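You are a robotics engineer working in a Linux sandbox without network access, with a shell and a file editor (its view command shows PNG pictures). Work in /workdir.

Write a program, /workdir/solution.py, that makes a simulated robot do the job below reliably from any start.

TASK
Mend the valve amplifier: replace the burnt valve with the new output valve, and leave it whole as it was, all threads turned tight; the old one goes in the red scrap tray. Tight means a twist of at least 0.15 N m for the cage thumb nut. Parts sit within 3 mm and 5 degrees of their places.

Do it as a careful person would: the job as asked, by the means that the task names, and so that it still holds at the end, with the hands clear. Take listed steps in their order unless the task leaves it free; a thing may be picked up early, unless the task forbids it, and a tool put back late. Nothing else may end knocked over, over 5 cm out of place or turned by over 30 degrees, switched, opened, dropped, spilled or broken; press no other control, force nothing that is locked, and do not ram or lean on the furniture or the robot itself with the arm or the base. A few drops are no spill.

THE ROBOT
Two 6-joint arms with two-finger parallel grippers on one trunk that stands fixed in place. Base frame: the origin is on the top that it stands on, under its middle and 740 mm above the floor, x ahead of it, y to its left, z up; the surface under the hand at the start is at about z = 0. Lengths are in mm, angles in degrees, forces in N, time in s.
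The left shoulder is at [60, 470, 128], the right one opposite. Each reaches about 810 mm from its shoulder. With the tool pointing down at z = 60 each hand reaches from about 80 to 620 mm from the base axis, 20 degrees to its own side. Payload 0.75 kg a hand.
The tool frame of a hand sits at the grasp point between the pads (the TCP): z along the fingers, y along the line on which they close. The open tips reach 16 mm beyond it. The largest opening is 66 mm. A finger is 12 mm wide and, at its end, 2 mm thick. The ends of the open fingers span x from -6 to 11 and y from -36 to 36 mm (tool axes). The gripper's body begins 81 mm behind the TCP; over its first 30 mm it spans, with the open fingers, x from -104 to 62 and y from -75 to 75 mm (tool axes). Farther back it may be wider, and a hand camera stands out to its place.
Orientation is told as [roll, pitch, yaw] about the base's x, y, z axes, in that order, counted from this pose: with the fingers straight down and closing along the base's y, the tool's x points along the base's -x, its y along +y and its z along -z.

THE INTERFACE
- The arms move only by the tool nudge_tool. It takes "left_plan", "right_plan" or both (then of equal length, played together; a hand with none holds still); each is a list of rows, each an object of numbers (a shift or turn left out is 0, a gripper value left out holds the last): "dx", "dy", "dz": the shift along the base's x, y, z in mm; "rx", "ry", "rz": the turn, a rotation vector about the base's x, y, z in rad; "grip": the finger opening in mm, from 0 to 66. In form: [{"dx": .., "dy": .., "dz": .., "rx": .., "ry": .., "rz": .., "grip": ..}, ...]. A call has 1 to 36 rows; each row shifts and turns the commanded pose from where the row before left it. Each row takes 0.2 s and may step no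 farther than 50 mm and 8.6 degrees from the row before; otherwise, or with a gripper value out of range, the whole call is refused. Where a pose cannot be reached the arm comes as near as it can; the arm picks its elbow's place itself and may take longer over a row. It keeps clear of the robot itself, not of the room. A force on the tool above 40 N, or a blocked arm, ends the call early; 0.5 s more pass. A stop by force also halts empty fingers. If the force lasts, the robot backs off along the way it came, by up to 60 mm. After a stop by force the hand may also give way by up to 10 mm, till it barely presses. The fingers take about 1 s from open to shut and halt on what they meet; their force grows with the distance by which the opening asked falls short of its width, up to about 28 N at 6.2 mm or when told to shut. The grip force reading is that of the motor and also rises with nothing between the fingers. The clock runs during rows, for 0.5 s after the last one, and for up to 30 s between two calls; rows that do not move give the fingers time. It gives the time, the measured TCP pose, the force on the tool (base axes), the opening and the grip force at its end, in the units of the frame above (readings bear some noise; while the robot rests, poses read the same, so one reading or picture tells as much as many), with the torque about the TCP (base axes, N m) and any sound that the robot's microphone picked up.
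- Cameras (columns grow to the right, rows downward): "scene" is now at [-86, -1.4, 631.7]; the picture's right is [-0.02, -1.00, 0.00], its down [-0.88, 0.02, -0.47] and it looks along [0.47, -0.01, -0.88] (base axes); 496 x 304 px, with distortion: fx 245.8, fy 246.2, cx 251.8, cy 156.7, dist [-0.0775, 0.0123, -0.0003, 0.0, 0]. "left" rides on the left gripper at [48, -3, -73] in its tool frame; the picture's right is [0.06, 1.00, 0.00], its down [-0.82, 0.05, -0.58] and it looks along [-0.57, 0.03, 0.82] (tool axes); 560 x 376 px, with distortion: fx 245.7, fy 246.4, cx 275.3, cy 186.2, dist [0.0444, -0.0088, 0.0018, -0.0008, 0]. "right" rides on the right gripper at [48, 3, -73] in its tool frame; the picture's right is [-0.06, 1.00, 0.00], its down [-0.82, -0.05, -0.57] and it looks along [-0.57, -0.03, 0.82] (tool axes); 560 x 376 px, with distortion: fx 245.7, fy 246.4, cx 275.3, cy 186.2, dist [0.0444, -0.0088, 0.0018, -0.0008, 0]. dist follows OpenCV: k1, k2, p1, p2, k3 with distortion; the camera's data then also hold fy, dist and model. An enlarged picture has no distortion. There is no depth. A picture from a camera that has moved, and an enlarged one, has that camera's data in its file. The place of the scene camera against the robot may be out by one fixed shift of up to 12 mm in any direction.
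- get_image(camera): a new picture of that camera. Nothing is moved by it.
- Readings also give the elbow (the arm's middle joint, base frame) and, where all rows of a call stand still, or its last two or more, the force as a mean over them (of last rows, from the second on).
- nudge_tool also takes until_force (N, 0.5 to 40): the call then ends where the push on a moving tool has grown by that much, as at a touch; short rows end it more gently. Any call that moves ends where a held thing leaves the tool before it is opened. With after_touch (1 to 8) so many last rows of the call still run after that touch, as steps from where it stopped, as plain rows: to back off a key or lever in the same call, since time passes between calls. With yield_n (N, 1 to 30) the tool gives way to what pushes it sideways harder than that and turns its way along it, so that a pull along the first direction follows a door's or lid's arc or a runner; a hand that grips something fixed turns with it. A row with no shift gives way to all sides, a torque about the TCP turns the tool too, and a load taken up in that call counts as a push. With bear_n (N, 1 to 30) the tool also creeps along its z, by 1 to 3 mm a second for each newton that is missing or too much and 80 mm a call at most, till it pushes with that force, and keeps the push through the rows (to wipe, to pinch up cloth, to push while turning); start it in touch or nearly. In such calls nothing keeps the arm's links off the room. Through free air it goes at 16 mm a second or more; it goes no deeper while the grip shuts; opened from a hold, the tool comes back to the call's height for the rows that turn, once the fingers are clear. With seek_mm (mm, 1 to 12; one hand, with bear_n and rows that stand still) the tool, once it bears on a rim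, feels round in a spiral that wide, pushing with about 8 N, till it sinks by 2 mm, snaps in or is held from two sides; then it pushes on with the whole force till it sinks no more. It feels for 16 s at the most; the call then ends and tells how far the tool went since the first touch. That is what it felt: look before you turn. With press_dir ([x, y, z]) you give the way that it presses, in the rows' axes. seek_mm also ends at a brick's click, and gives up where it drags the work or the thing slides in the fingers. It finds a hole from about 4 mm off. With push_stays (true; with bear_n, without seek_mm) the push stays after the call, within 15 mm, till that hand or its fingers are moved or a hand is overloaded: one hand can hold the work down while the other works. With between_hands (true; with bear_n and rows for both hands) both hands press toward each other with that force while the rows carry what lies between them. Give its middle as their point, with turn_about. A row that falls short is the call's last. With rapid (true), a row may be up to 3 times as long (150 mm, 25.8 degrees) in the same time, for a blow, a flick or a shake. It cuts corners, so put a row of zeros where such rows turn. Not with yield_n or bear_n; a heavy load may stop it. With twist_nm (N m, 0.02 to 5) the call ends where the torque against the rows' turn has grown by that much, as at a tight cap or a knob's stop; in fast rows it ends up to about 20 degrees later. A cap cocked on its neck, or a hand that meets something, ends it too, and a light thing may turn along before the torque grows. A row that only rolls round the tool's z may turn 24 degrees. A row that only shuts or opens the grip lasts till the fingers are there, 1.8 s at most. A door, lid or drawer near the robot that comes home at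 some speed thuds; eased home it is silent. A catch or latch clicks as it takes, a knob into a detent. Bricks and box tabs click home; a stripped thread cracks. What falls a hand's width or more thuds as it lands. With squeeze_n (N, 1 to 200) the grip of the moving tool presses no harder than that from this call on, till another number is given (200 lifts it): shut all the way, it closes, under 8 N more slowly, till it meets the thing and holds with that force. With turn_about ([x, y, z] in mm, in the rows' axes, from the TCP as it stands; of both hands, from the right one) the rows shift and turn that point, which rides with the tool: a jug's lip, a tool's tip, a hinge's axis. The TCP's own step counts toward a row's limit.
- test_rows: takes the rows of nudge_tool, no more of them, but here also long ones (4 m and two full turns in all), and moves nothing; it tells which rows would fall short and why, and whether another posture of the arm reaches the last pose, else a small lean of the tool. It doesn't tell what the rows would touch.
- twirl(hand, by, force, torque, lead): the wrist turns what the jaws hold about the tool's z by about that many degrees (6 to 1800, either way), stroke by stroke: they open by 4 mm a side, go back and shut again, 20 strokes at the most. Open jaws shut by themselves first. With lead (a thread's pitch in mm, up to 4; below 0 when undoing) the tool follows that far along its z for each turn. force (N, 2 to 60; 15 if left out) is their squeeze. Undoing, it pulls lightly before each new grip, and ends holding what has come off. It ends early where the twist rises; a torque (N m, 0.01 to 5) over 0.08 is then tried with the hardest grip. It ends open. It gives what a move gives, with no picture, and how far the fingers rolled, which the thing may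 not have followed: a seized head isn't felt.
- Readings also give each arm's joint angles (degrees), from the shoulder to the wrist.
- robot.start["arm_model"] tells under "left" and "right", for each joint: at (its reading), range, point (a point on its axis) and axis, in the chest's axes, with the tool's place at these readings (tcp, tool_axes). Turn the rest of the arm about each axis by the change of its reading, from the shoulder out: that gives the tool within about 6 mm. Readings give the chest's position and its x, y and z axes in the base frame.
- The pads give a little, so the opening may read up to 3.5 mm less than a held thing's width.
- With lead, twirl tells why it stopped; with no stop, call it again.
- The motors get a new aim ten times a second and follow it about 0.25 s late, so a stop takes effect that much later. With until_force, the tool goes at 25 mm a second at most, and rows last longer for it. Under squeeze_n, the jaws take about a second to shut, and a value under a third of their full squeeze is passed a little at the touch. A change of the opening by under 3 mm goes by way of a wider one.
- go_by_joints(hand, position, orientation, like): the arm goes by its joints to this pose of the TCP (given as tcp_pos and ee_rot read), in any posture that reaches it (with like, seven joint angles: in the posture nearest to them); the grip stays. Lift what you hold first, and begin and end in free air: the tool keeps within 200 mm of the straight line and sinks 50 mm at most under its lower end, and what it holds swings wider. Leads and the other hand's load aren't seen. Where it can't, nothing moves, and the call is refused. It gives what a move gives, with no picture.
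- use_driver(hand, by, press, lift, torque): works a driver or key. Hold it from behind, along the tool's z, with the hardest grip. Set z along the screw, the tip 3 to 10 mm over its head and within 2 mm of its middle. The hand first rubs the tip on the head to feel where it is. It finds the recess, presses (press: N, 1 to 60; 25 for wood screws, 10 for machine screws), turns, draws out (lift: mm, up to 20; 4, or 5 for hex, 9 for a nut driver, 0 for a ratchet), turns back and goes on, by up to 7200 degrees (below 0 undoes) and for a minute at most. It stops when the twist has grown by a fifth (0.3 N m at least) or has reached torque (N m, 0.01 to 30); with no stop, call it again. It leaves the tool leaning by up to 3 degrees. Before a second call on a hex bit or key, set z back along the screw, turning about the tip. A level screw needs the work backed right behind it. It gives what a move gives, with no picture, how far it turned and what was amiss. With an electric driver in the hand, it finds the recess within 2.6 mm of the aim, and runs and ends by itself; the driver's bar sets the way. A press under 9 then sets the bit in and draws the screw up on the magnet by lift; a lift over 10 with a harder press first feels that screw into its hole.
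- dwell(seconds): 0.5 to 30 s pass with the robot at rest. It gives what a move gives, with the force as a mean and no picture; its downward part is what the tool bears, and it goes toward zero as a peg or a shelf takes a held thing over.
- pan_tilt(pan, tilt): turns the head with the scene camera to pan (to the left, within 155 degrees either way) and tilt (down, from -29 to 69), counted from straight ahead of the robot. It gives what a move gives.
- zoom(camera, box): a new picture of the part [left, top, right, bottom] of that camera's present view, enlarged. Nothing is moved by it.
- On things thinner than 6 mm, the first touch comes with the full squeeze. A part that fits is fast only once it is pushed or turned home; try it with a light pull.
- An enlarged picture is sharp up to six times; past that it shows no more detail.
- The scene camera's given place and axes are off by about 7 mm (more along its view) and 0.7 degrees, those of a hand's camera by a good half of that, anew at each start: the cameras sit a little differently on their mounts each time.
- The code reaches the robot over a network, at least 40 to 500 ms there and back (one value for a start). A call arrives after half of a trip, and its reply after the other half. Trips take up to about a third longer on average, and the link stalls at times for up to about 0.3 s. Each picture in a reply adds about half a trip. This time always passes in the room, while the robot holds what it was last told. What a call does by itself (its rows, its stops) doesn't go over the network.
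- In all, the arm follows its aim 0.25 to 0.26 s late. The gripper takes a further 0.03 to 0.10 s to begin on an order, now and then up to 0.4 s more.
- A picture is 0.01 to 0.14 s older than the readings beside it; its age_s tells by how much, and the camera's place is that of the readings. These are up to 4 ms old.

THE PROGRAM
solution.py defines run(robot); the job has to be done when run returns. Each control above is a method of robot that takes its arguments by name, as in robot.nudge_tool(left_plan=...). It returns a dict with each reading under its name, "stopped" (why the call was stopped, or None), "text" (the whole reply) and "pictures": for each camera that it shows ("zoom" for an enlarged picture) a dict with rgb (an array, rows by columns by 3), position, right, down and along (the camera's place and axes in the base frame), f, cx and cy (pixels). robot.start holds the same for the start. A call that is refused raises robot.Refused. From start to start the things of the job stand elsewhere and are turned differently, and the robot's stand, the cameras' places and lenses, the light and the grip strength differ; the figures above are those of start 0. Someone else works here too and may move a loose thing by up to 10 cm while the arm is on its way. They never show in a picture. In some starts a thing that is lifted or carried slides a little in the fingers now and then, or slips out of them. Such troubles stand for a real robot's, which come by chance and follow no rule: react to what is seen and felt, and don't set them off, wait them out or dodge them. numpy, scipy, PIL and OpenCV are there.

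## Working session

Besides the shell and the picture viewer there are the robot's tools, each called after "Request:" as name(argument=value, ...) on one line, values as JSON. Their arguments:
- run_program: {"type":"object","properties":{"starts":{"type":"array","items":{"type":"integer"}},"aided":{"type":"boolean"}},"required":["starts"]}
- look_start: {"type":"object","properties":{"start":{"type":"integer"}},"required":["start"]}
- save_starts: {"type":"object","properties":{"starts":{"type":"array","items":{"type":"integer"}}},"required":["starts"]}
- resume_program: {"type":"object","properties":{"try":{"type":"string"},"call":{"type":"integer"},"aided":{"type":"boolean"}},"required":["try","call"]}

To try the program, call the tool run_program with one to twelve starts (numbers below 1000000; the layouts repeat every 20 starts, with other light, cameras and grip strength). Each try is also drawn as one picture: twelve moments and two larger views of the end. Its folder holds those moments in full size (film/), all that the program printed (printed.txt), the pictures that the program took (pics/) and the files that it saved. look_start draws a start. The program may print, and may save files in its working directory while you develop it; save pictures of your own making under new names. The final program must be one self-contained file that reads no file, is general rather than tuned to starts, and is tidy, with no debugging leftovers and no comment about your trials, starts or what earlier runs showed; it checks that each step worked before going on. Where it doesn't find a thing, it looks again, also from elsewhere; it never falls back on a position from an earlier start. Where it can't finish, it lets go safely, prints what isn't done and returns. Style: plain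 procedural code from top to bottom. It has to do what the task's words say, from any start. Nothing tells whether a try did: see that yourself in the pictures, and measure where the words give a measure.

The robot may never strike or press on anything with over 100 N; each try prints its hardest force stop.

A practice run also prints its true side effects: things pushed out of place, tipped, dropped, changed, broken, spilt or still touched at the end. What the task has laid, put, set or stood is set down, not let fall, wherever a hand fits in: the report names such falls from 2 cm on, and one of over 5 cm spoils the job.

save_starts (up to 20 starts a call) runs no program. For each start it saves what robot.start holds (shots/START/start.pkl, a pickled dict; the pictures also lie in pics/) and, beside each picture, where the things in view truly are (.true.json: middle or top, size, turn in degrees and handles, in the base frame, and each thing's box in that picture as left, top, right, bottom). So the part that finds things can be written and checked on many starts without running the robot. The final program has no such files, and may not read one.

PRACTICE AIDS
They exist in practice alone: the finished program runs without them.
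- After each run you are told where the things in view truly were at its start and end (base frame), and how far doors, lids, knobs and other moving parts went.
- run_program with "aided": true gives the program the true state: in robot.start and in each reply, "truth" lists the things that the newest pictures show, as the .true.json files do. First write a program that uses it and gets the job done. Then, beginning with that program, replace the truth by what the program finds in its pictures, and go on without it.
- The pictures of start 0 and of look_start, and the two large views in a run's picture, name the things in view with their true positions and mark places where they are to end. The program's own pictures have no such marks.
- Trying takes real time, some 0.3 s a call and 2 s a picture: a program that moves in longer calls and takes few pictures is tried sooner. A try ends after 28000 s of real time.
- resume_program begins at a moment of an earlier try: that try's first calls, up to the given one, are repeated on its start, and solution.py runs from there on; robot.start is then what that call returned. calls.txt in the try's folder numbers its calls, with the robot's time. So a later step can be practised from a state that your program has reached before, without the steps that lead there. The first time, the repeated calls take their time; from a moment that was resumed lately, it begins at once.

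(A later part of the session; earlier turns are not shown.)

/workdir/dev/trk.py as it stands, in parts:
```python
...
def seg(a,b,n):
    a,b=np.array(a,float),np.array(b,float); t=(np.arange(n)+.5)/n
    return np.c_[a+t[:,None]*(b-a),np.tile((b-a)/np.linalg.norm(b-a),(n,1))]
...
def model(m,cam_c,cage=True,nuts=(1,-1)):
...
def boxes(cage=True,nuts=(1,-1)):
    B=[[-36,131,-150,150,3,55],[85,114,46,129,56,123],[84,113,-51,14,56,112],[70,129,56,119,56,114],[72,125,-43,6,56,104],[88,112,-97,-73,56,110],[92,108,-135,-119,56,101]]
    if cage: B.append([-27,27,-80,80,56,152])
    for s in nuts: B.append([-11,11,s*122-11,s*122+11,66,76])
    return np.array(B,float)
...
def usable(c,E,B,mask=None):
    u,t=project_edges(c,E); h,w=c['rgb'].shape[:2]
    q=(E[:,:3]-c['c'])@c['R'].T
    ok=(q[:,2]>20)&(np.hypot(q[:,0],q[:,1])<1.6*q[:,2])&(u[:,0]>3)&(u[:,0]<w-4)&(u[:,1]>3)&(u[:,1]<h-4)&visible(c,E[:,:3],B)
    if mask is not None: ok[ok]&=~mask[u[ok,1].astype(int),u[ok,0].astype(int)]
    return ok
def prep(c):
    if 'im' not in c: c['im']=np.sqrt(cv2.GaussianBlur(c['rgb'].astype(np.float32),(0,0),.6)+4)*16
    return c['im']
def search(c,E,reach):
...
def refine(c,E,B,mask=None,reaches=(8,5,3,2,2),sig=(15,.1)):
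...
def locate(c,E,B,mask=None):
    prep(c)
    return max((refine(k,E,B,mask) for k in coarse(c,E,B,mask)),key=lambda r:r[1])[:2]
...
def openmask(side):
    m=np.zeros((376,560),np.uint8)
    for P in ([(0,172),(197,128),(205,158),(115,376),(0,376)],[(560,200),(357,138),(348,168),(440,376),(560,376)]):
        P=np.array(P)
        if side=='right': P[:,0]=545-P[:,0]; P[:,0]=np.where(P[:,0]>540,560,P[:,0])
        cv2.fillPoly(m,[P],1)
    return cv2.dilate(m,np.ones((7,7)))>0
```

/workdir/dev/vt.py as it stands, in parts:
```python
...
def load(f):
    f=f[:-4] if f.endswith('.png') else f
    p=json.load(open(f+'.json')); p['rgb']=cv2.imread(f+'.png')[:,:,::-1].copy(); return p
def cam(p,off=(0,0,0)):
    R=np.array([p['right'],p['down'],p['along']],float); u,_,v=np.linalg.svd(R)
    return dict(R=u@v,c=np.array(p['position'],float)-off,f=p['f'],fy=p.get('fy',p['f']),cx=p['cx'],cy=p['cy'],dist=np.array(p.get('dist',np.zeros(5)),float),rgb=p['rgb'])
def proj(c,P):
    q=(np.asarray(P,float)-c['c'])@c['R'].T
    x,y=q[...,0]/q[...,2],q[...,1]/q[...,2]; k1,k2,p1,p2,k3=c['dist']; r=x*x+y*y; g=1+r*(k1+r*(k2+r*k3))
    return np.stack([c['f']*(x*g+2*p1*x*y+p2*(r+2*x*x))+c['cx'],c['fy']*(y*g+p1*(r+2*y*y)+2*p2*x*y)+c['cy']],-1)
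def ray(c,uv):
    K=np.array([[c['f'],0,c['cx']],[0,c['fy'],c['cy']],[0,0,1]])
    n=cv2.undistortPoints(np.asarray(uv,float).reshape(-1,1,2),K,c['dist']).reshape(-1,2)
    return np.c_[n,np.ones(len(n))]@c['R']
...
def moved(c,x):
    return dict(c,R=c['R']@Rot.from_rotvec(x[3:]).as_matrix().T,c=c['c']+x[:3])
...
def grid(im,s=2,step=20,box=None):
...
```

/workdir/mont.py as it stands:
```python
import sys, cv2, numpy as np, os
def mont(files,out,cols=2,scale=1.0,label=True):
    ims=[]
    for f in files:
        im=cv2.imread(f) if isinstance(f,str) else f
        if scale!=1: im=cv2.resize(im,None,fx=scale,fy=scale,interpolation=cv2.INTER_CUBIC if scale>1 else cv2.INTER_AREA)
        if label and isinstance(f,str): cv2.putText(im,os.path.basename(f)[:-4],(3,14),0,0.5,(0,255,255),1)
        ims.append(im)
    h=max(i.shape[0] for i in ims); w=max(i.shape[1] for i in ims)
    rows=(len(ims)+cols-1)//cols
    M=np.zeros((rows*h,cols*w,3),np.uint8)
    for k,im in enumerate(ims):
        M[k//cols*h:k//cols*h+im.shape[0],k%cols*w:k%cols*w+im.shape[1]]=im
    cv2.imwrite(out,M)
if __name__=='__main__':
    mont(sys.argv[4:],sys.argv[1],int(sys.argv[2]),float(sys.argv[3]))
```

Request:
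run_program(starts=[7,9,28], aided=true)

```text
start 7: the program ran to its end; ended at 63 s after 54 calls; force stops 0; side effects: none; picture: runs/006_start7/film.png
truly, at the start (base frame, mm): valve cage middle [152.0, 0.0, 104.0], turned -90.0 degrees; output valve middle [152.0, 54.0, 100.0], turned -90.0 degrees; output valve middle [41.0, -135.0, 43.0], turned 90.0 degrees; rectifier valve middle [152.0, -54.0, 100.0], turned -90.0 degrees; cage thumb nut middle [152.0, 122.0, 68.0], turned -90.0 degrees; cage thumb nut middle [152.0, -122.0, 68.0], turned -90.0 degrees; burnt valve middle [152.0, 0.0, 100.0], turned -90.0 degrees; red scrap tray top [245.0, -275.0, 4.0], turned -90.0 degrees; scrap tray middle [245.0, -275.0, 17.0], turned -90.0 degrees; valve holder middle [135.0, -320.0, 10.0], turned 0.0 degrees; amplifier chassis middle [193.0, 0.0, 62.0], turned -90.0 degrees; leaflet middle [454.0, 48.0, 133.0], turned -77.0 degrees
truly, at the end (base frame, mm): valve cage middle [152.0, 0.0, 104.0], turned -90.0 degrees; output valve middle [152.0, 54.0, 100.0], turned -90.0 degrees; output valve middle [41.0, -135.0, 43.0], turned 90.0 degrees; rectifier valve middle [152.0, -54.0, 100.0], turned -90.0 degrees; cage thumb nut middle [152.0, 122.0, 68.0], turned -90.0 degrees; cage thumb nut middle [152.0, -122.0, 68.0], turned -90.0 degrees; burnt valve middle [152.0, 0.0, 100.0], turned -90.0 degrees; red scrap tray top [245.0, -275.0, 4.0], turned -90.0 degrees; scrap tray middle [245.0, -275.0, 17.0], turned -90.0 degrees; valve holder middle [135.0, -320.0, 10.0], turned 0.0 degrees; leaflet middle [454.0, 48.0, 133.0], turned -77.0 degrees; amplifier chassis middle [193.0, 0.0, 62.0], turned -90.0 degrees
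10.3, 100.7, 29.4]  
 t 25.5 left p [249.2, 326.4, 203.8] rot [0.3, 21.7, 0.5] F [2.1, -2.6, 2.0] T [0.01, 0.06, 0.08] gap 48.0 gf 0.1 q [28.7, -10.6, 0.0, 109.2, 10.3, 100.6, 29.3]  
 t 27.5 left p [249.3, 326.7, 203.4] rot [0.3, 21.7, 0.5] F [1.6, -1.4, 2.2] T [0.02, 0.1, 0.08] gap 32.3 gf 0.1 q [28.6, -10.6, 0.0, 109.3, 10.3, 100.6, 29.2]  
 t 29.6 left p [249.1, 327.1, 203.2] rot [0.3, 21.7, 0.5] F [0.3, -0.9, 0.2] T [-0.02, 0.0, 0.07] gap 16.0 gf 0.0 q [28.6, -10.6, 0.0, 109.3, 10.3, 100.6, 29.1]  
 t 31.6 left p [249.1, 327.1, 203.2] rot [0.3, 21.8, 0.5] F [-0.4, -1.5, 0.2] T [0.0, -0.01, 0.08] gap 0.3 gf 26.0 q [28.6, -10.6, 0.0, 109.3, 10.3, 100.6, 29.1]  
 t 37.0 right p [181.0, -103.7, 245.9] rot [1.1, 0.6, 99.4] F [-1.9, -7.0, -4.3] T [0.07, 0.02, -0.06] gap 66.3 gf 0.1 q [71.3, 6.0, 0.0, 79.1, 0.7, 96.0, -28.1]  
 t 39.1 right p [182.3, -103.4, 246.6] rot [0.0, 1.0, 60.4] F [-0.1, -4.6, -3.1] T [0.1, 0.01, 0.1] gap 66.3 gf 0.0 q [71.5, 6.1, 0.0, 78.9, 0.2, 96.0, 11.0]  
 t 41.2 right p [181.4, -103.7, 246.4] rot [-1.6, 0.4, 20.3] F [-2.0, -6.0, -2.9] T [0.07, -0.06, 0.07] gap 66.3 gf 0.0 q [72.0, 6.3, 0.0, 78.6, -0.6, 96.6, 51.6]  
 t 43.3 right p [182.4, -103.1, 246.7] rot [-1.8, -1.4, -19.7] F [-1.9, -7.5, -3.2] T [0.04, 0.01, 0.07] gap 66.3 gf 0.0 q [72.3, 6.7, 0.0, 78.1, -1.3, 97.0, 91.8]  
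 t 45.5 right p [182.7, -102.4, 246.6] rot [-0.2, -2.9, -59.6] F [-2.4, -4.3, -2.6] T [0.05, 0.02, 0.07] gap 66.3 gf 0.1 q [72.6, 7.0, 0.0, 77.7, -2.0, 97.3, 131.9]  
 t 47.7 right p [181.8, -103.6, 246.5] rot [2.4, -3.0, -99.9] F [-0.9, -7.1, -4.2] T [0.11, -0.03, 0.12] gap 66.3 gf 0.1 q [73.0, 7.1, 0.0, 77.6, -2.8, 97.8, 172.5]  
 t 53.0 right p [247.9, -327.2, 207.2] rot [0.1, 21.3, -0.3] F [0.3, 0.0, 2.9] T [0.06, -0.05, -0.13] gap 66.3 gf 0.1 q [28.6, -11.3, 0.0, 109.1, 10.4, 100.9, 29.2]  
 t 55.2 right p [247.3, -327.8, 207.0] rot [-0.1, 21.5, -0.4] F [-1.3, 0.2, 1.2] T [0.09, -0.03, -0.06] gap 48.1 gf 0.0 q [28.6, -11.3, 0.0, 109.2, 10.4, 101.1, 29.2]  
 t 57.1 right p [247.5, -327.7, 206.7] rot [-0.1, 21.5, -0.4] F [0.5, 1.4, 2.5] T [-0.11, 0.06, -0.07] gap 31.9 gf 0.0 q [28.6, -11.3, 0.0, 109.2, 10.4, 101.0, 29.2]  
 t 59.3 right p [247.7, -327.9, 206.3] rot [0.0, 21.7, -0.4] F [-0.9, 0.5, 0.3] T [-0.03, -0.12, -0.1] gap 15.7 gf 0.0 q [28.4, -11.1, 0.0, 109.2, 10.5, 101.0, 29.0]  
 t 61.2 right p [247.9, -327.9, 206.0] rot [0.0, 21.7, -0.4] F [0.7, 1.8, 1.7] T [-0.07, 0.07, -0.1] gap 0.0 gf 25.7 q [28.4, -11.1, 0.0, 109.2, 10.5, 100.9, 29.0]

start 9: the program ran to its end; ended at 64 s after 54 calls; force stops 0; side effects: none; picture: runs/006_start9/film.png
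truly, at the start (base frame, mm): valve cage middle [152.0, 50.0, 104.0], turned -90.0 degrees; output valve middle [152.0, 104.0, 100.0], turned -90.0 degrees; output valve middle [41.0, 115.0, 43.0], turned 72.0 degrees; rectifier valve middle [152.0, -4.0, 100.0], turned -90.0 degrees; cage thumb nut middle [152.0, 172.0, 68.0], turned -90.0 degrees; cage thumb nut middle [152.0, -72.0, 68.0], turned -90.0 degrees; burnt valve middle [152.0, 50.0, 100.0], turned -90.0 degrees; red scrap tray top [245.0, -225.0, 4.0], turned -90.0 degrees; leaflet middle [430.0, 23.0, 133.0], turned -86.0 degrees; amplifier chassis middle [193.0, 50.0, 62.0], turned -90.0 degrees; scrap tray middle [245.0, -225.0, 17.0], turned -90.0 degrees; valve holder middle [135.0, -270.0, 10.0], turned 0.0 degrees
truly, at the end (base frame, mm): valve cage middle [152.0, 50.0, 104.0], turned -90.0 degrees; output valve middle [152.0, 104.0, 100.0], turned -90.0 degrees; output valve middle [41.0, 115.0, 43.0], turned 72.0 degrees; rectifier valve middle [152.0, -4.0, 100.0], turned -90.0 degrees; cage thumb nut middle [152.0, 172.0, 68.0], turned -90.0 degrees; cage thumb nut middle [152.0, -72.0, 68.0], turned -90.0 degrees; burnt valve middle [152.0, 50.0, 100.0], turned -90.0 degrees; red scrap tray top [245.0, -225.0, 4.0], turned -90.0 degrees; scrap tray middle [245.0, -225.0, 17.0], turned -90.0 degrees; valve holder middle [135.0, -270.0, 10.0], turned 0.0 degrees; amplifier chassis middle [193.0, 50.0, 62.0], turned -90.0 degrees; leaflet middle [430.0, 23.0, 133.0], turned -86.0 degrees
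2]  
 t 25.9 left p [249.4, 325.9, 206.1] rot [0.1, 21.6, 0.3] F [-0.3, -1.4, 2.4] T [-0.08, -0.09, 0.06] gap 48.0 gf 0.1 q [28.7, -10.7, 0.0, 108.7, 10.4, 101.0, 29.2]  
 t 27.8 left p [249.3, 325.9, 205.2] rot [0.0, 21.7, 0.2] F [3.6, -2.7, 2.5] T [0.06, 0.07, 0.05] gap 32.0 gf 0.0 q [28.7, -10.7, 0.0, 108.9, 10.4, 100.9, 29.0]  
 t 30.2 left p [249.5, 325.9, 204.9] rot [0.0, 21.6, 0.2] F [0.3, -1.3, 0.9] T [0.08, 0.07, 0.08] gap 16.3 gf 0.1 q [28.6, -10.7, 0.0, 109.0, 10.4, 100.7, 29.0]  
 t 32.2 left p [249.3, 326.7, 204.9] rot [0.2, 21.6, 0.2] F [1.1, -0.7, 1.7] T [-0.11, -0.04, -0.03] gap 0.0 gf 25.9 q [28.6, -10.7, 0.0, 109.0, 10.2, 100.8, 29.0]  
 t 37.6 right p [184.8, -50.5, 245.0] rot [1.2, 0.6, 99.5] F [-3.4, -8.8, -4.7] T [0.04, 0.02, -0.08] gap 66.0 gf 0.2 q [73.1, 17.1, 0.0, 63.7, 0.8, 100.2, -26.4]  
 t 39.7 right p [184.7, -50.1, 245.2] rot [-0.2, 1.1, 60.5] F [-0.9, -4.4, -2.4] T [0.08, -0.08, 0.05] gap 66.0 gf 0.0 q [73.4, 17.2, 0.0, 63.5, 0.0, 100.4, 12.9]  
 t 41.8 right p [184.4, -50.4, 245.2] rot [-1.3, 0.3, 20.3] F [1.6, 1.6, 1.6] T [-0.06, 0.04, 0.07] gap 66.0 gf 0.1 q [73.7, 17.3, 0.0, 63.5, -0.5, 100.5, 53.3]  
 t 44.0 right p [183.5, -50.7, 245.2] rot [-1.8, -1.4, -19.8] F [-2.6, -10.1, -5.0] T [-0.04, 0.03, 0.08] gap 66.0 gf 0.1 q [74.2, 17.6, 0.0, 63.1, -1.3, 101.2, 93.7]  
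 t 46.1 right p [184.7, -51.6, 246.3] rot [-0.2, -3.0, -59.5] F [-1.9, -8.3, -4.2] T [0.04, -0.01, 0.1] gap 66.0 gf 0.1 q [74.3, 17.8, 0.0, 62.5, -2.1, 101.9, 133.4]  
 t 48.2 right p [184.5, -51.4, 245.9] rot [2.8, -3.1, -99.6] F [-2.6, -9.9, -6.4] T [0.1, 0.03, 0.09] gap 66.0 gf 0.1 q [74.8, 18.3, 0.0, 61.9, -3.1, 102.5, 173.7]  
 t 53.8 right p [248.5, -326.7, 204.5] rot [-0.5, 21.8, -0.5] F [3.3, 2.7, 1.6] T [0.06, -0.08, -0.06] gap 66.0 gf 0.1 q [28.8, -10.6, 0.0, 109.0, 10.2, 101.0, 29.4]  
 t 56.0 right p [248.5, -326.9, 204.4] rot [-0.5, 21.8, -0.5] F [3.4, 2.8, 1.5] T [-0.01, 0.06, -0.08] gap 47.9 gf 0.2 q [28.8, -10.6, 0.0, 109.1, 10.2, 101.0, 29.3]  
 t 57.9 right p [248.2, -327.1, 204.4] rot [-0.6, 21.9, -0.4] F [1.6, 1.7, 0.8] T [0.03, -0.05, -0.08] gap 32.0 gf 0.1 q [28.8, -10.6, 0.0, 109.1, 10.2, 101.0, 29.3]  
 t 60.1 right p [248.0, -327.3, 204.7] rot [-0.6, 22.0, -0.4] F [2.0, 1.6, 0.7] T [0.03, -0.08, -0.09] gap 16.0 gf 0.1 q [28.7, -10.6, 0.0, 109.1, 10.2, 101.1, 29.3]  
 t 62.0 right p [248.0, -327.8, 204.7] rot [-0.6, 22.0, -0.4] F [-0.1, 0.6, 0.0] T [0.06, -0.09, -0.08] gap 0.0 gf 25.8 q [28.7, -10.7, 0.0, 109.1, 10.2, 101.1, 29.1]

start 28: the program ran to its end; ended at 64 s after 54 calls; force stops 0; side effects: none; picture: runs/006_start28/film.png
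truly, at the start (base frame, mm): valve cage middle [202.0, 50.0, 104.0], turned -90.0 degrees; output valve middle [202.0, 104.0, 100.0], turned -90.0 degrees; output valve middle [5.0, -183.0, 43.0], turned 43.0 degrees; rectifier valve middle [202.0, -4.0, 100.0], turned -90.0 degrees; cage thumb nut middle [202.0, 172.0, 68.0], turned -90.0 degrees; cage thumb nut middle [202.0, -72.0, 68.0], turned -90.0 degrees; burnt valve middle [202.0, 50.0, 100.0], turned -90.0 degrees; red scrap tray top [295.0, -225.0, 4.0], turned -90.0 degrees; amplifier chassis middle [243.0, 50.0, 62.0], turned -90.0 degrees; scrap tray middle [295.0, -225.0, 17.0], turned -90.0 degrees; leaflet middle [514.0, -5.0, 133.0], turned -84.0 degrees; valve holder middle [185.0, -270.0, 10.0], turned 0.0 degrees
truly, at the end (base frame, mm): valve cage middle [202.0, 50.0, 104.0], turned -90.0 degrees; output valve middle [202.0, 104.0, 100.0], turned -90.0 degrees; output valve middle [5.0, -183.0, 43.0], turned 43.0 degrees; rectifier valve middle [202.0, -4.0, 100.0], turned -90.0 degrees; cage thumb nut middle [202.0, 172.0, 68.0], turned -90.0 degrees; cage thumb nut middle [202.0, -72.0, 68.0], turned -90.0 degrees; burnt valve middle [202.0, 50.0, 100.0], turned -90.0 degrees; red scrap tray top [295.0, -225.0, 4.0], turned -90.0 degrees; valve holder middle [185.0, -270.0, 10.0], turned 0.0 degrees; scrap tray middle [295.0, -225.0, 17.0], turned -90.0 degrees; amplifier chassis middle [243.0, 50.0, 62.0], turned -90.0 degrees
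0.7, 29.2]  
 t 26.2 left p [250.1, 327.8, 205.0] rot [0.0, 21.4, 0.6] F [2.4, -1.7, 3.3] T [0.08, 0.02, 0.09] gap 48.2 gf 0.0 q [28.2, -10.9, 0.0, 109.1, 10.4, 100.6, 29.1]  
 t 28.1 left p [250.1, 327.8, 204.7] rot [0.0, 21.4, 0.7] F [3.0, -1.7, 2.5] T [0.11, 0.03, 0.05] gap 32.1 gf 0.0 q [28.2, -10.9, 0.0, 109.2, 10.4, 100.5, 29.1]  
 t 30.2 left p [250.0, 327.9, 204.5] rot [0.0, 21.4, 0.7] F [1.8, -2.5, 1.8] T [0.09, -0.04, 0.07] gap 16.1 gf 0.0 q [28.2, -10.9, 0.0, 109.2, 10.4, 100.5, 29.0]  
 t 32.1 left p [249.8, 327.9, 204.4] rot [0.0, 21.5, 0.7] F [1.3, -1.5, 1.9] T [0.03, -0.04, 0.05] gap 0.2 gf 25.8 q [28.2, -10.9, 0.0, 109.3, 10.4, 100.5, 29.0]  
 t 37.6 right p [234.0, -51.4, 245.3] rot [1.6, 0.2, 99.3] F [-1.8, -6.3, -2.8] T [-0.05, 0.04, -0.1] gap 65.7 gf 0.2 q [66.9, 20.8, 0.0, 58.0, 1.2, 102.1, -32.2]  
 t 39.7 right p [233.0, -51.0, 246.0] rot [0.2, 1.0, 60.3] F [-2.4, -7.4, -3.7] T [0.11, 0.05, 0.12] gap 65.7 gf 0.0 q [67.4, 20.9, 0.0, 57.9, 0.4, 102.2, 7.1]  
 t 41.8 right p [232.7, -52.2, 245.8] rot [-1.3, 0.7, 20.2] F [-3.6, -8.9, -4.8] T [0.11, 0.0, 0.09] gap 65.7 gf 0.0 q [67.7, 20.9, 0.0, 57.8, -0.3, 102.7, 47.3]  
 t 43.9 right p [232.2, -51.7, 246.4] rot [-1.8, -0.8, -19.5] F [-3.0, -8.8, -4.2] T [0.04, -0.02, 0.09] gap 65.7 gf 0.0 q [68.0, 21.4, 0.0, 57.0, -0.9, 103.4, 87.2]  
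 t 46.0 right p [232.5, -52.6, 247.1] rot [-1.0, -2.8, -59.6] F [-2.9, -8.5, -5.6] T [0.09, -0.01, 0.16] gap 65.7 gf 0.0 q [68.2, 21.8, 0.0, 56.3, -1.6, 104.4, 127.5]  
 t 48.1 right p [232.3, -51.3, 246.4] rot [2.0, -3.5, -99.5] F [-4.0, -10.0, -4.2] T [0.12, 0.02, 0.13] gap 65.7 gf 0.0 q [68.8, 22.6, 0.0, 55.2, -2.7, 105.2, 167.6]  
 t 53.5 right p [251.6, -327.4, 202.6] rot [-0.6, 22.3, -0.9] F [2.6, 1.3, 0.2] T [0.02, -0.06, -0.15] gap 65.7 gf 0.0 q [28.3, -9.9, 0.0, 108.8, 10.3, 101.0, 29.2]  
 t 55.9 right p [251.3, -327.6, 202.2] rot [-0.5, 22.1, -0.9] F [4.4, 4.5, 1.9] T [-0.1, 0.05, -0.06] gap 47.8 gf 0.0 q [28.2, -10.1, 0.0, 109.0, 10.3, 100.7, 29.2]  
 t 57.8 right p [250.6, -327.9, 202.8] rot [-0.6, 22.3, -0.9] F [0.4, 0.8, -1.3] T [0.0, -0.05, -0.12] gap 31.9 gf 0.0 q [28.2, -10.1, 0.0, 109.0, 10.3, 101.0, 29.2]  
 t 60.0 right p [251.0, -327.8, 202.3] rot [-0.5, 22.1, -1.0] F [4.8, 3.5, 1.1] T [-0.1, 0.02, -0.09] gap 15.9 gf 0.0 q [28.2, -10.1, 0.0, 109.1, 10.3, 100.7, 29.1]  
 t 61.9 right p [250.4, -328.3, 202.6] rot [-0.6, 22.3, -1.0] F [0.3, 0.2, -0.7] T [0.01, -0.06, -0.1] gap 0.0 gf 25.6 q [28.1, -10.1, 0.0, 109.1, 10.3, 101.0, 29.1]
```

```bash
cd /workdir; ls runs/006_start7/pics/*.png | xargs -n1 basename | tr '\n' ' '; python3 -c "
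import sys; sys.path.insert(0,'dev')
from vt import *
from mont import mont
fs=sorted(glob.glob('runs/006_start7/pics/*.png'))
g=lambda f:(255*(load(f)['rgb']/255.)**.6).astype(np.uint8)
mont([grid(g(fs[i]),1.5,40) for i in (9,10,12,13)],'pics/m.png',2)
print([fs[i] for i in (9,10,12,13)])
"
```

```text
000_left.png 000_right.png 000_scene.png 005_left.png 007_left.png 009_left.png 012_left.png 014_left.png 016_left.png 020_left.png 021_zoom.png 023_left.png 026_left.png 027_zoom.png 029_left.png 031_left.png 035_right.png 038_right.png 040_right.png 042_right.png 045_right.png 047_right.png 051_right.png 052_zoom.png 054_right.png 057_right.png 058_zoom.png 060_right.png 062_right.png ['runs/006_start7/pics/020_left.png', 'runs/006_start7/pics/021_zoom.png', 'runs/006_start7/pics/026_left.png', 'runs/006_start7/pics/027_zoom.png']
```

View /workdir/pics/m.png

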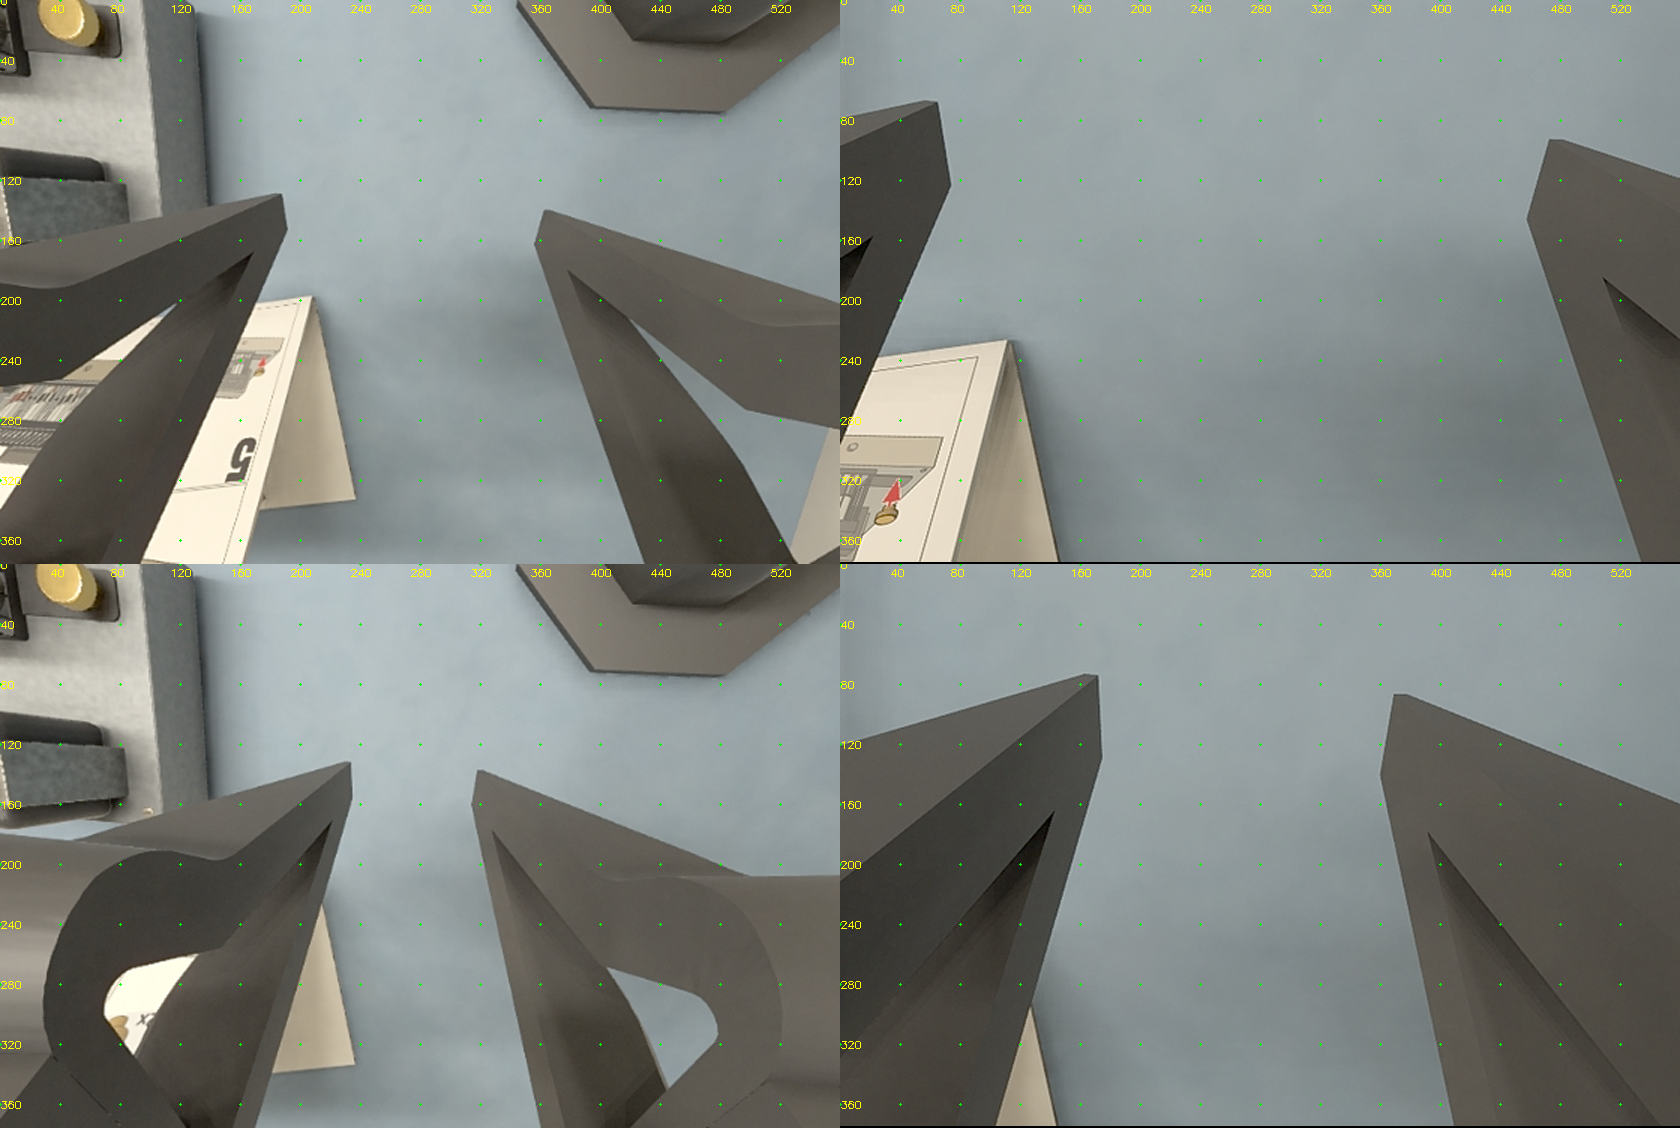

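```bash
cd /workdir; cat > dev/fin1.py <<'EOF'
import sys,time; sys.path.insert(0,'dev'); sys.path.insert(0,'.')
from trk import *
import trk
from mont import mont
R0=np.diag([-1.,1.,-1.])
def Rm(rpy): return Rot.from_euler('xyz',rpy,degrees=True).as_matrix()@R0
def tool_cam(r,side,p):
    c=cam(p); Rt=Rm(r[side+'_ee_rot']); return dict(c,R=c['R']@Rt,c=Rt.T@(c['c']-r[side+'_tcp_pos']))
G={}
nom={}
for side in ('left','right'):
    cs=[]
    for i in range(20):
        r=pickle.load(open(f'shots/{i}/start.pkl','rb')); c=tool_cam(r,side,r['pictures'][side]); cs.append(c); G[(i+1000,side)]=[(c,r[side+'_finger_gap'])]
    print(side,np.mean([c['c'] for c in cs],0),np.std([c['c'] for c in cs],0),np.round(np.mean([c['R'] for c in cs],0),4).tolist(),np.std([c['R'] for c in cs],0).max(),[c['f'] for c in cs])
    nom[side]=(np.mean([c['c'] for c in cs],0),Rot.from_matrix([c['R'] for c in cs]).mean().as_matrix())
for st in (7,9,28):
    L=pickle.load(open(f'runs/006_start{st}/log.pkl','rb')); last=None
    for tag,r in L:
        if 'left_tcp_pos' in r: last=r
        for side in ('left','right'):
            if tag=='img' and side in r['pictures'] and last[side+'_ee_rot'][1]>15:
                G.setdefault((st,side),[]).append((cam(r['pictures'][side]),last[side+'_finger_gap']))
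for k in G: G[k]=[(dict(c,c=nom[k[1]][0],R=nom[k[1]][1]),g) for c,g in G[k]]
F=dict(xa=6,ya=0,xb=-5,yb=0,xf=-14,yf=3,xo=6,yo=2,xo1=14,yo1=14,zb=16)
def fmodel(m,gap):
    g=type('m',(),m); E=[]
    for s in (1,-1):
        h=gap/2
        if gap>8:
            E+=[seg((g.xa-1,s*(h+g.ya),16),(g.xb+1,s*(h+g.yb),16),10)]
        E+=[seg((g.xb,s*(h+g.yb),g.zb),(g.xf,s*(h+g.yf),-45),40)[1:],seg((g.xo,s*(h+g.yo),16),(g.xo1,s*(h+g.yo1),-20),30)[1:]]
    return np.vstack(E)
NB=np.zeros((0,6))
c,gap=G[(7,'left')][0]; c2,gap2=G[(7,'left')][2]
def tri(u1,u2,s):
    d1=ray(c,[u1])[0]; d2=ray(c2,[u2])[0]
    t=np.linalg.lstsq(np.c_[d1,-d2],[0,s*(gap-gap2)/2,0],rcond=None)[0]; return c['c']+d1*t[0]-[0,s*gap/2,0]
print(tri((187.5,128.5),(233,131.5),-1),tri((191,152),(234.5,156),-1),tri((362.5,139),(318,136.5),1),tri((356,162),(314,159.5),1))
def plane(u1,u2,s,z,line2):
    # a point of the line at height z seen at both gaps
    n1=np.cross(*ray(c,u1)); n2=np.cross(*ray(c2,u2))
    A=np.array([n1,n2,[0,0,1]]); b=[n1@(c['c']-[0,s*gap/2,0]),n2@(c['c']-[0,s*gap2/2,0]),z]; return np.linalg.solve(A,b)
for z in (16,-45): print('far',plane([(191,152),(94,375)],[(234.5,156),(171.5,375)],-1,z,0),plane([(356,162),(429,375)],[(314,159.5),(360,375)],1,z,0))
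for z in (16,-20): print('outer',plane([(182,128.5),(20,160)],[(228,131.5),(50,183)],-1,z,0),plane([(367,139),(559,201)],[(323,136.5),(500,207)],1,z,0))
pickle.dump((G,nom),open('dev/fin.pkl','wb'))
EOF
python3 dev/fin1.py
```

```text
left [ 47.66  -2.76 -74.04] [0.44 0.53 0.19] [[0.0599, 0.9982, 0.0002], [-0.8169, 0.0492, -0.5747], [-0.5737, 0.0343, 0.8183]] 0.00096735202226035 [245.7, 245.7, 245.7, 245.7, 245.7, 245.7, 245.7, 245.7, 245.7, 245.7, 245.7, 245.7, 245.7, 245.7, 245.7, 245.7, 245.7, 245.7, 245.7, 245.7]
right [ 47.76   2.73 -73.79] [0.6 0.7 0.2] [[-0.0598, 0.9982, 0.0001], [-0.8166, -0.0488, -0.5752], [-0.5742, -0.0345, 0.818]] 0.0009811416108120726 [245.7, 245.7, 245.7, 245.7, 245.7, 245.7, 245.7, 245.7, 245.7, 245.7, 245.7, 245.7, 245.7, 245.7, 245.7, 245.7, 245.7, 245.7, 245.7, 245.7]
[10.22 -0.37 13.98] [ 1.32  0.12 12.38] [10.72 -0.63 12.35] [ 0.98 -0.7  12.09]
far [ 3.25  0.78 16.  ] [ 2.25 -0.99 16.  ]
far [-19.29  -5.4  -45.  ] [-20.31   5.03 -45.  ]
outer [ 9.96 -0.43 16.  ] [ 9.64  1.17 16.  ]
outer [ 18.38 -12.82 -20.  ] [ 16.82  16.39 -20.  ]
```

```bash
cd /workdir; cat > dev/fin2.py <<'EOF'
import sys,time; sys.path.insert(0,'dev'); sys.path.insert(0,'.')
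from trk import *
from mont import mont
G,nom=pickle.load(open('dev/fin.pkl','rb'))
F=dict(xa=9,ya=0,xb=-.5,yb=0,xf=-21,yf=5,xo=9,yo=1.5,xo1=17,yo1=15,zb=16,za=16)
def fmodel(m,gap):
    g=type('m',(),m); E=[]
    for s in (1,-1):
        h=gap/2
        E+=[seg((g.xa-1,s*(h+g.ya),g.za),(g.xb+1,s*(h+g.yb),g.zb),10)]
        E+=[seg((g.xb,s*(h+g.yb),g.zb),(g.xf,s*(h+g.yf),-45),40)[1:],seg((g.xo,s*(h+g.yo),g.za),(g.xo1,s*(h+g.yo1),-20),30)[1:]]
    return np.vstack(E)
NB=np.zeros((0,6))
def fit(c,gap,m):
    E=fmodel(m,gap); best=None; prep(c)
    for dx in (-4,0,4):
        for dy in (-4,0,4):
            k,s,x=refine(moved(c,np.array([dx,dy,0,0,0,0.])),E,NB,None,(10,6,3,2,2),(6,.01))
            if best is None or s>best[1]: best=(k,s)
    return best
X={}
for k,L in G.items():
    L[:]=[(c,g) for c,g in L if g>10]
    c,s=fit(*L[0],F); X[k]=np.r_[c['c']-L[0][0]['c'],Rot.from_matrix(c['R'].T@L[0][0]['R']).as_rotvec()]
keys=[k for k in F if k not in('za',)]
S=np.array([3,3,3,.007,.007,.007])
for it in range(8):
    H=np.eye(len(keys))*.01; g=np.zeros(len(keys)); store={}
    for k,L in G.items():
        Jm=[];Jc=[];rr=[];WW=[]
        for c0,gap in L:
            c=moved(c0,X[k]); E=fmodel(F,gap); ok=usable(c,E,NB); P=E[ok,:3]; q,n,w=search(c,E[ok],6 if it<3 else 2)
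            r=((proj(c,P)-q)*n).sum(1)
            Jm.append(np.stack([(((proj(c,fmodel(dict(F,**{j:F[j]+.1}),gap)[ok,:3])-q)*n).sum(1)-r)/.1 for j in keys],1))
            Jc.append(np.stack([(((proj(moved(c0,X[k]+np.eye(6)[j]*1e-4),P)-q)*n).sum(1)-r)/1e-4 for j in range(6)],1))
            rr.append(r); WW.append(w/(1+(r/(2 if it<3 else .5))**2)**2)
        Jm,Jc,r,W=np.vstack(Jm),np.vstack(Jc),np.concatenate(rr),np.concatenate(WW)
        A=np.linalg.inv(Jc.T@(Jc*W[:,None])+np.diag(1/S**2)); C=Jm.T@(Jc*W[:,None]); b=Jc.T@(W*r)+X[k]/S**2
        H+=Jm.T@(Jm*W[:,None])-C@A@C.T; g+=Jm.T@(W*r)-C@A@b; store[k]=(A,C,b,np.median(np.abs(r)))
    d=-np.linalg.solve(H,g)
    for j,x in zip(keys,d): F[j]=round(float(F[j]+x),3)
    for k,(A,C,b,e) in store.items(): X[k]=X[k]-A@(b+C.T@d)
    print(F,np.mean([s[3] for s in store.values()]))
for k in X:
    if k[0]<1000 or k[0] in(1000,1007,1008,1009) or store[k][3]>.3: print(k,X[k][:3],np.degrees(X[k][3:]),round(store[k][3],2))
A=np.array(list(X.values())); print(A[:,:3].mean(0),A[:,:3].std(0),np.degrees(A[:,3:]).mean(0),np.degrees(A[:,3:]).std(0))
pickle.dump((F,X),open('dev/fin2.pkl','wb'))
# roll axis from the amplifier pictures
V,m=pickle.load(open('dev/res2.pkl','rb')); E=model(m,None); B=boxes()
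R0=np.diag([-1.,1.,-1.])
for st,off in ((7,(152,0,0)),(9,(152,50,0)),(28,(202,50,0))):
    L=pickle.load(open(f'runs/006_start{st}/log.pkl','rb')); last=None; D={'left':[],'right':[]}
    for tag,r in L:
        if 'left_tcp_pos' in r: last=r
        for side in D:
            if tag=='img' and side in r['pictures'] and last[side+'_ee_rot'][1]<15:
                c=cam(r['pictures'][side],np.array(off)); k,s=locate(c,E,B,openmask(side)); D[side].append((c,k,s))
    for side in D:
        pc,Rc=nom[side]
        def res(x):
            out=[]
            for c,k,s in D[side]:
                if s<.68: continue
                Rt=c['R'].T@Rc; t=c['c']-Rt@pc
                Rt2=Rot.from_rotvec(x[3:6]).as_matrix()@Rt
                out+=[t+x[:3]+Rt2@(pc+[x[6],x[7],X[(st,side)][2]])-k['c'],200*Rot.from_matrix(Rt2@Rot.from_rotvec([x[8],x[9],0]).as_matrix()@Rc.T@k['R']).as_rotvec()]
            return np.concatenate(out)
        r=least_squares(res,np.zeros(10),loss='soft_l1',f_scale=.5)
        print(st,side,[round(d[2],2) for d in D[side]],'mount xy',r.x[6:8],np.degrees(r.x[8:]),'finger',X[(st,side)][:2],np.degrees(X[(st,side)][3:5]),'rms',r.fun.reshape(-1,6).std(0))
EOF
python3 dev/fin2.py
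```

```text
{'xa': 9.071, 'ya': 0.095, 'xb': -0.894, 'yb': -0.028, 'xf': -22.806, 'yf': 5.986, 'xo': 8.766, 'yo': 1.816, 'xo1': 16.114, 'yo1': 17.015, 'zb': 15.699, 'za': 16} 0.1673638850089862
{'xa': 12.192, 'ya': 0.141, 'xb': -0.922, 'yb': -0.023, 'xf': -23.039, 'yf': 6.117, 'xo': 8.72, 'yo': 1.831, 'xo1': 15.966, 'yo1': 17.324, 'zb': 15.601, 'za': 16} 0.08591367332143628
{'xa': 15.717, 'ya': 0.193, 'xb': -0.904, 'yb': -0.03, 'xf': -23.096, 'yf': 6.143, 'xo': 8.722, 'yo': 1.854, 'xo1': 15.96, 'yo1': 17.373, 'zb': 15.675, 'za': 16} 0.08509040915506343
{'xa': 16.749, 'ya': 0.214, 'xb': -0.885, 'yb': -0.043, 'xf': -22.996, 'yf': 6.105, 'xo': 8.654, 'yo': 1.937, 'xo1': 15.957, 'yo1': 17.277, 'zb': 15.499, 'za': 16} 0.08758837660050547
{'xa': 17.85, 'ya': 0.21, 'xb': -0.883, 'yb': -0.045, 'xf': -22.964, 'yf': 6.092, 'xo': 8.64, 'yo': 1.945, 'xo1': 15.959, 'yo1': 17.24, 'zb': 15.445, 'za': 16} 0.08310583857297218
{'xa': 19.368, 'ya': 0.224, 'xb': -0.879, 'yb': -0.048, 'xf': -22.962, 'yf': 6.089, 'xo': 8.642, 'yo': 1.96, 'xo1': 15.964, 'yo1': 17.242, 'zb': 15.47, 'za': 16} 0.08303382041354164
{'xa': 19.898, 'ya': 0.229, 'xb': -0.88, 'yb': -0.047, 'xf': -22.935, 'yf': 6.081, 'xo': 8.632, 'yo': 1.935, 'xo1': 15.956, 'yo1': 17.214, 'zb': 15.406, 'za': 16} 0.08454460773220698
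{'xa': 20.499, 'ya': 0.233, 'xb': -0.881, 'yb': -0.047, 'xf': -22.933, 'yf': 6.08, 'xo': 8.633, 'yo': 1.932, 'xo1': 15.955, 'yo1': 17.218, 'zb': 15.409, 'za': 16} 0.08340061188758502
(1000, 'left') [ 2.34 -0.9  -1.52] [-0.06 -0.13 -0.17] 0.07
(1007, 'left') [-1.32  0.3   1.8 ] [ 0.12  0.03 -0.17] 0.06
(1008, 'left') [-1.59 -4.35 -2.24] [-0.26 -0.39 -0.04] 0.06
(1009, 'left') [ 1.62 -0.62 -1.24] [-0.04 -0.39 -0.05] 0.07
(1000, 'right') [ 2.37  5.34 -0.31] [0.06 0.15 0.5 ] 0.07
(1007, 'right') [-4.14 -2.63  4.96] [0.02 0.22 0.2 ] 0.08
(1008, 'right') [ 5.96  4.49 -4.95] [-0.33  0.02  0.14] 0.06
(1009, 'right') [ 3.43  2.28 -3.26] [0.34 0.24 0.18] 0.08
(7, 'left') [-1.38  0.34  1.7 ] [ 0.13  0.11 -0.18] 0.12
(7, 'right') [-4.27 -2.56  5.08] [0.04 0.25 0.26] 0.2
(9, 'left') [ 1.64 -0.82 -1.45] [-0.1  -0.37 -0.15] 0.12
(9, 'right') [ 3.24  2.41 -3.4 ] [0.38 0.37 0.25] 0.08
(28, 'left') [-1.36 -1.56 -5.79] [-0.83  0.13 -0.2 ] 0.12
(28, 'right') [-3.86 -2.5  -1.59] [-0.24  0.17  0.13] 0.1
[-0.   -0.05  0.04] [2.67 2.44 3.21] [-0.07  0.    0.03] [0.26 0.22 0.25]
7 left [0.78, 0.83, 0.78, 0.81, 0.74, 0.74] mount xy [-1.49  0.92] [ 0.32 -0.17] finger [-1.38  0.34] [0.13 0.11] rms [1.12 0.2  0.46 0.24 0.97 0.44]
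7 right [0.67, 0.71, 0.64, 0.7, 0.68, 0.62] mount xy [-3.84 -2.8 ] [-0.07 -0.06] finger [-4.27 -2.56] [0.04 0.25] rms [0.36 0.46 0.23 0.35 0.18 0.29]
9 left [0.76, 0.81, 0.78, 0.77, 0.76, 0.77] mount xy [ 1.64 -0.26] [ 0.15 -0.54] finger [ 1.64 -0.82] [-0.1  -0.37] rms [0.06 0.1  0.2  0.1  0.17 0.31]
9 right [0.68, 0.74, 0.67, 0.77, 0.71, 0.68] mount xy [3.55 2.1 ] [0.3  0.08] finger [3.24 2.41] [0.38 0.37] rms [0.55 0.36 0.23 0.26 0.45 0.35]
28 left [0.79, 0.77, 0.69, 0.78, 0.72, 0.8] mount xy [-2.02 -1.03] [-0.73 -0.05] finger [-1.36 -1.56] [-0.83  0.13] rms [1.92 0.1  0.52 0.15 1.46 0.34]
28 right [0.7, 0.7, 0.69, 0.72, 0.71, 0.66] mount xy [-3.85 -2.84] [-0.44  0.14] finger [-3.86 -2.5 ] [-0.24  0.17] rms [0.65 0.35 0.55 0.34 0.6  0.11]
```

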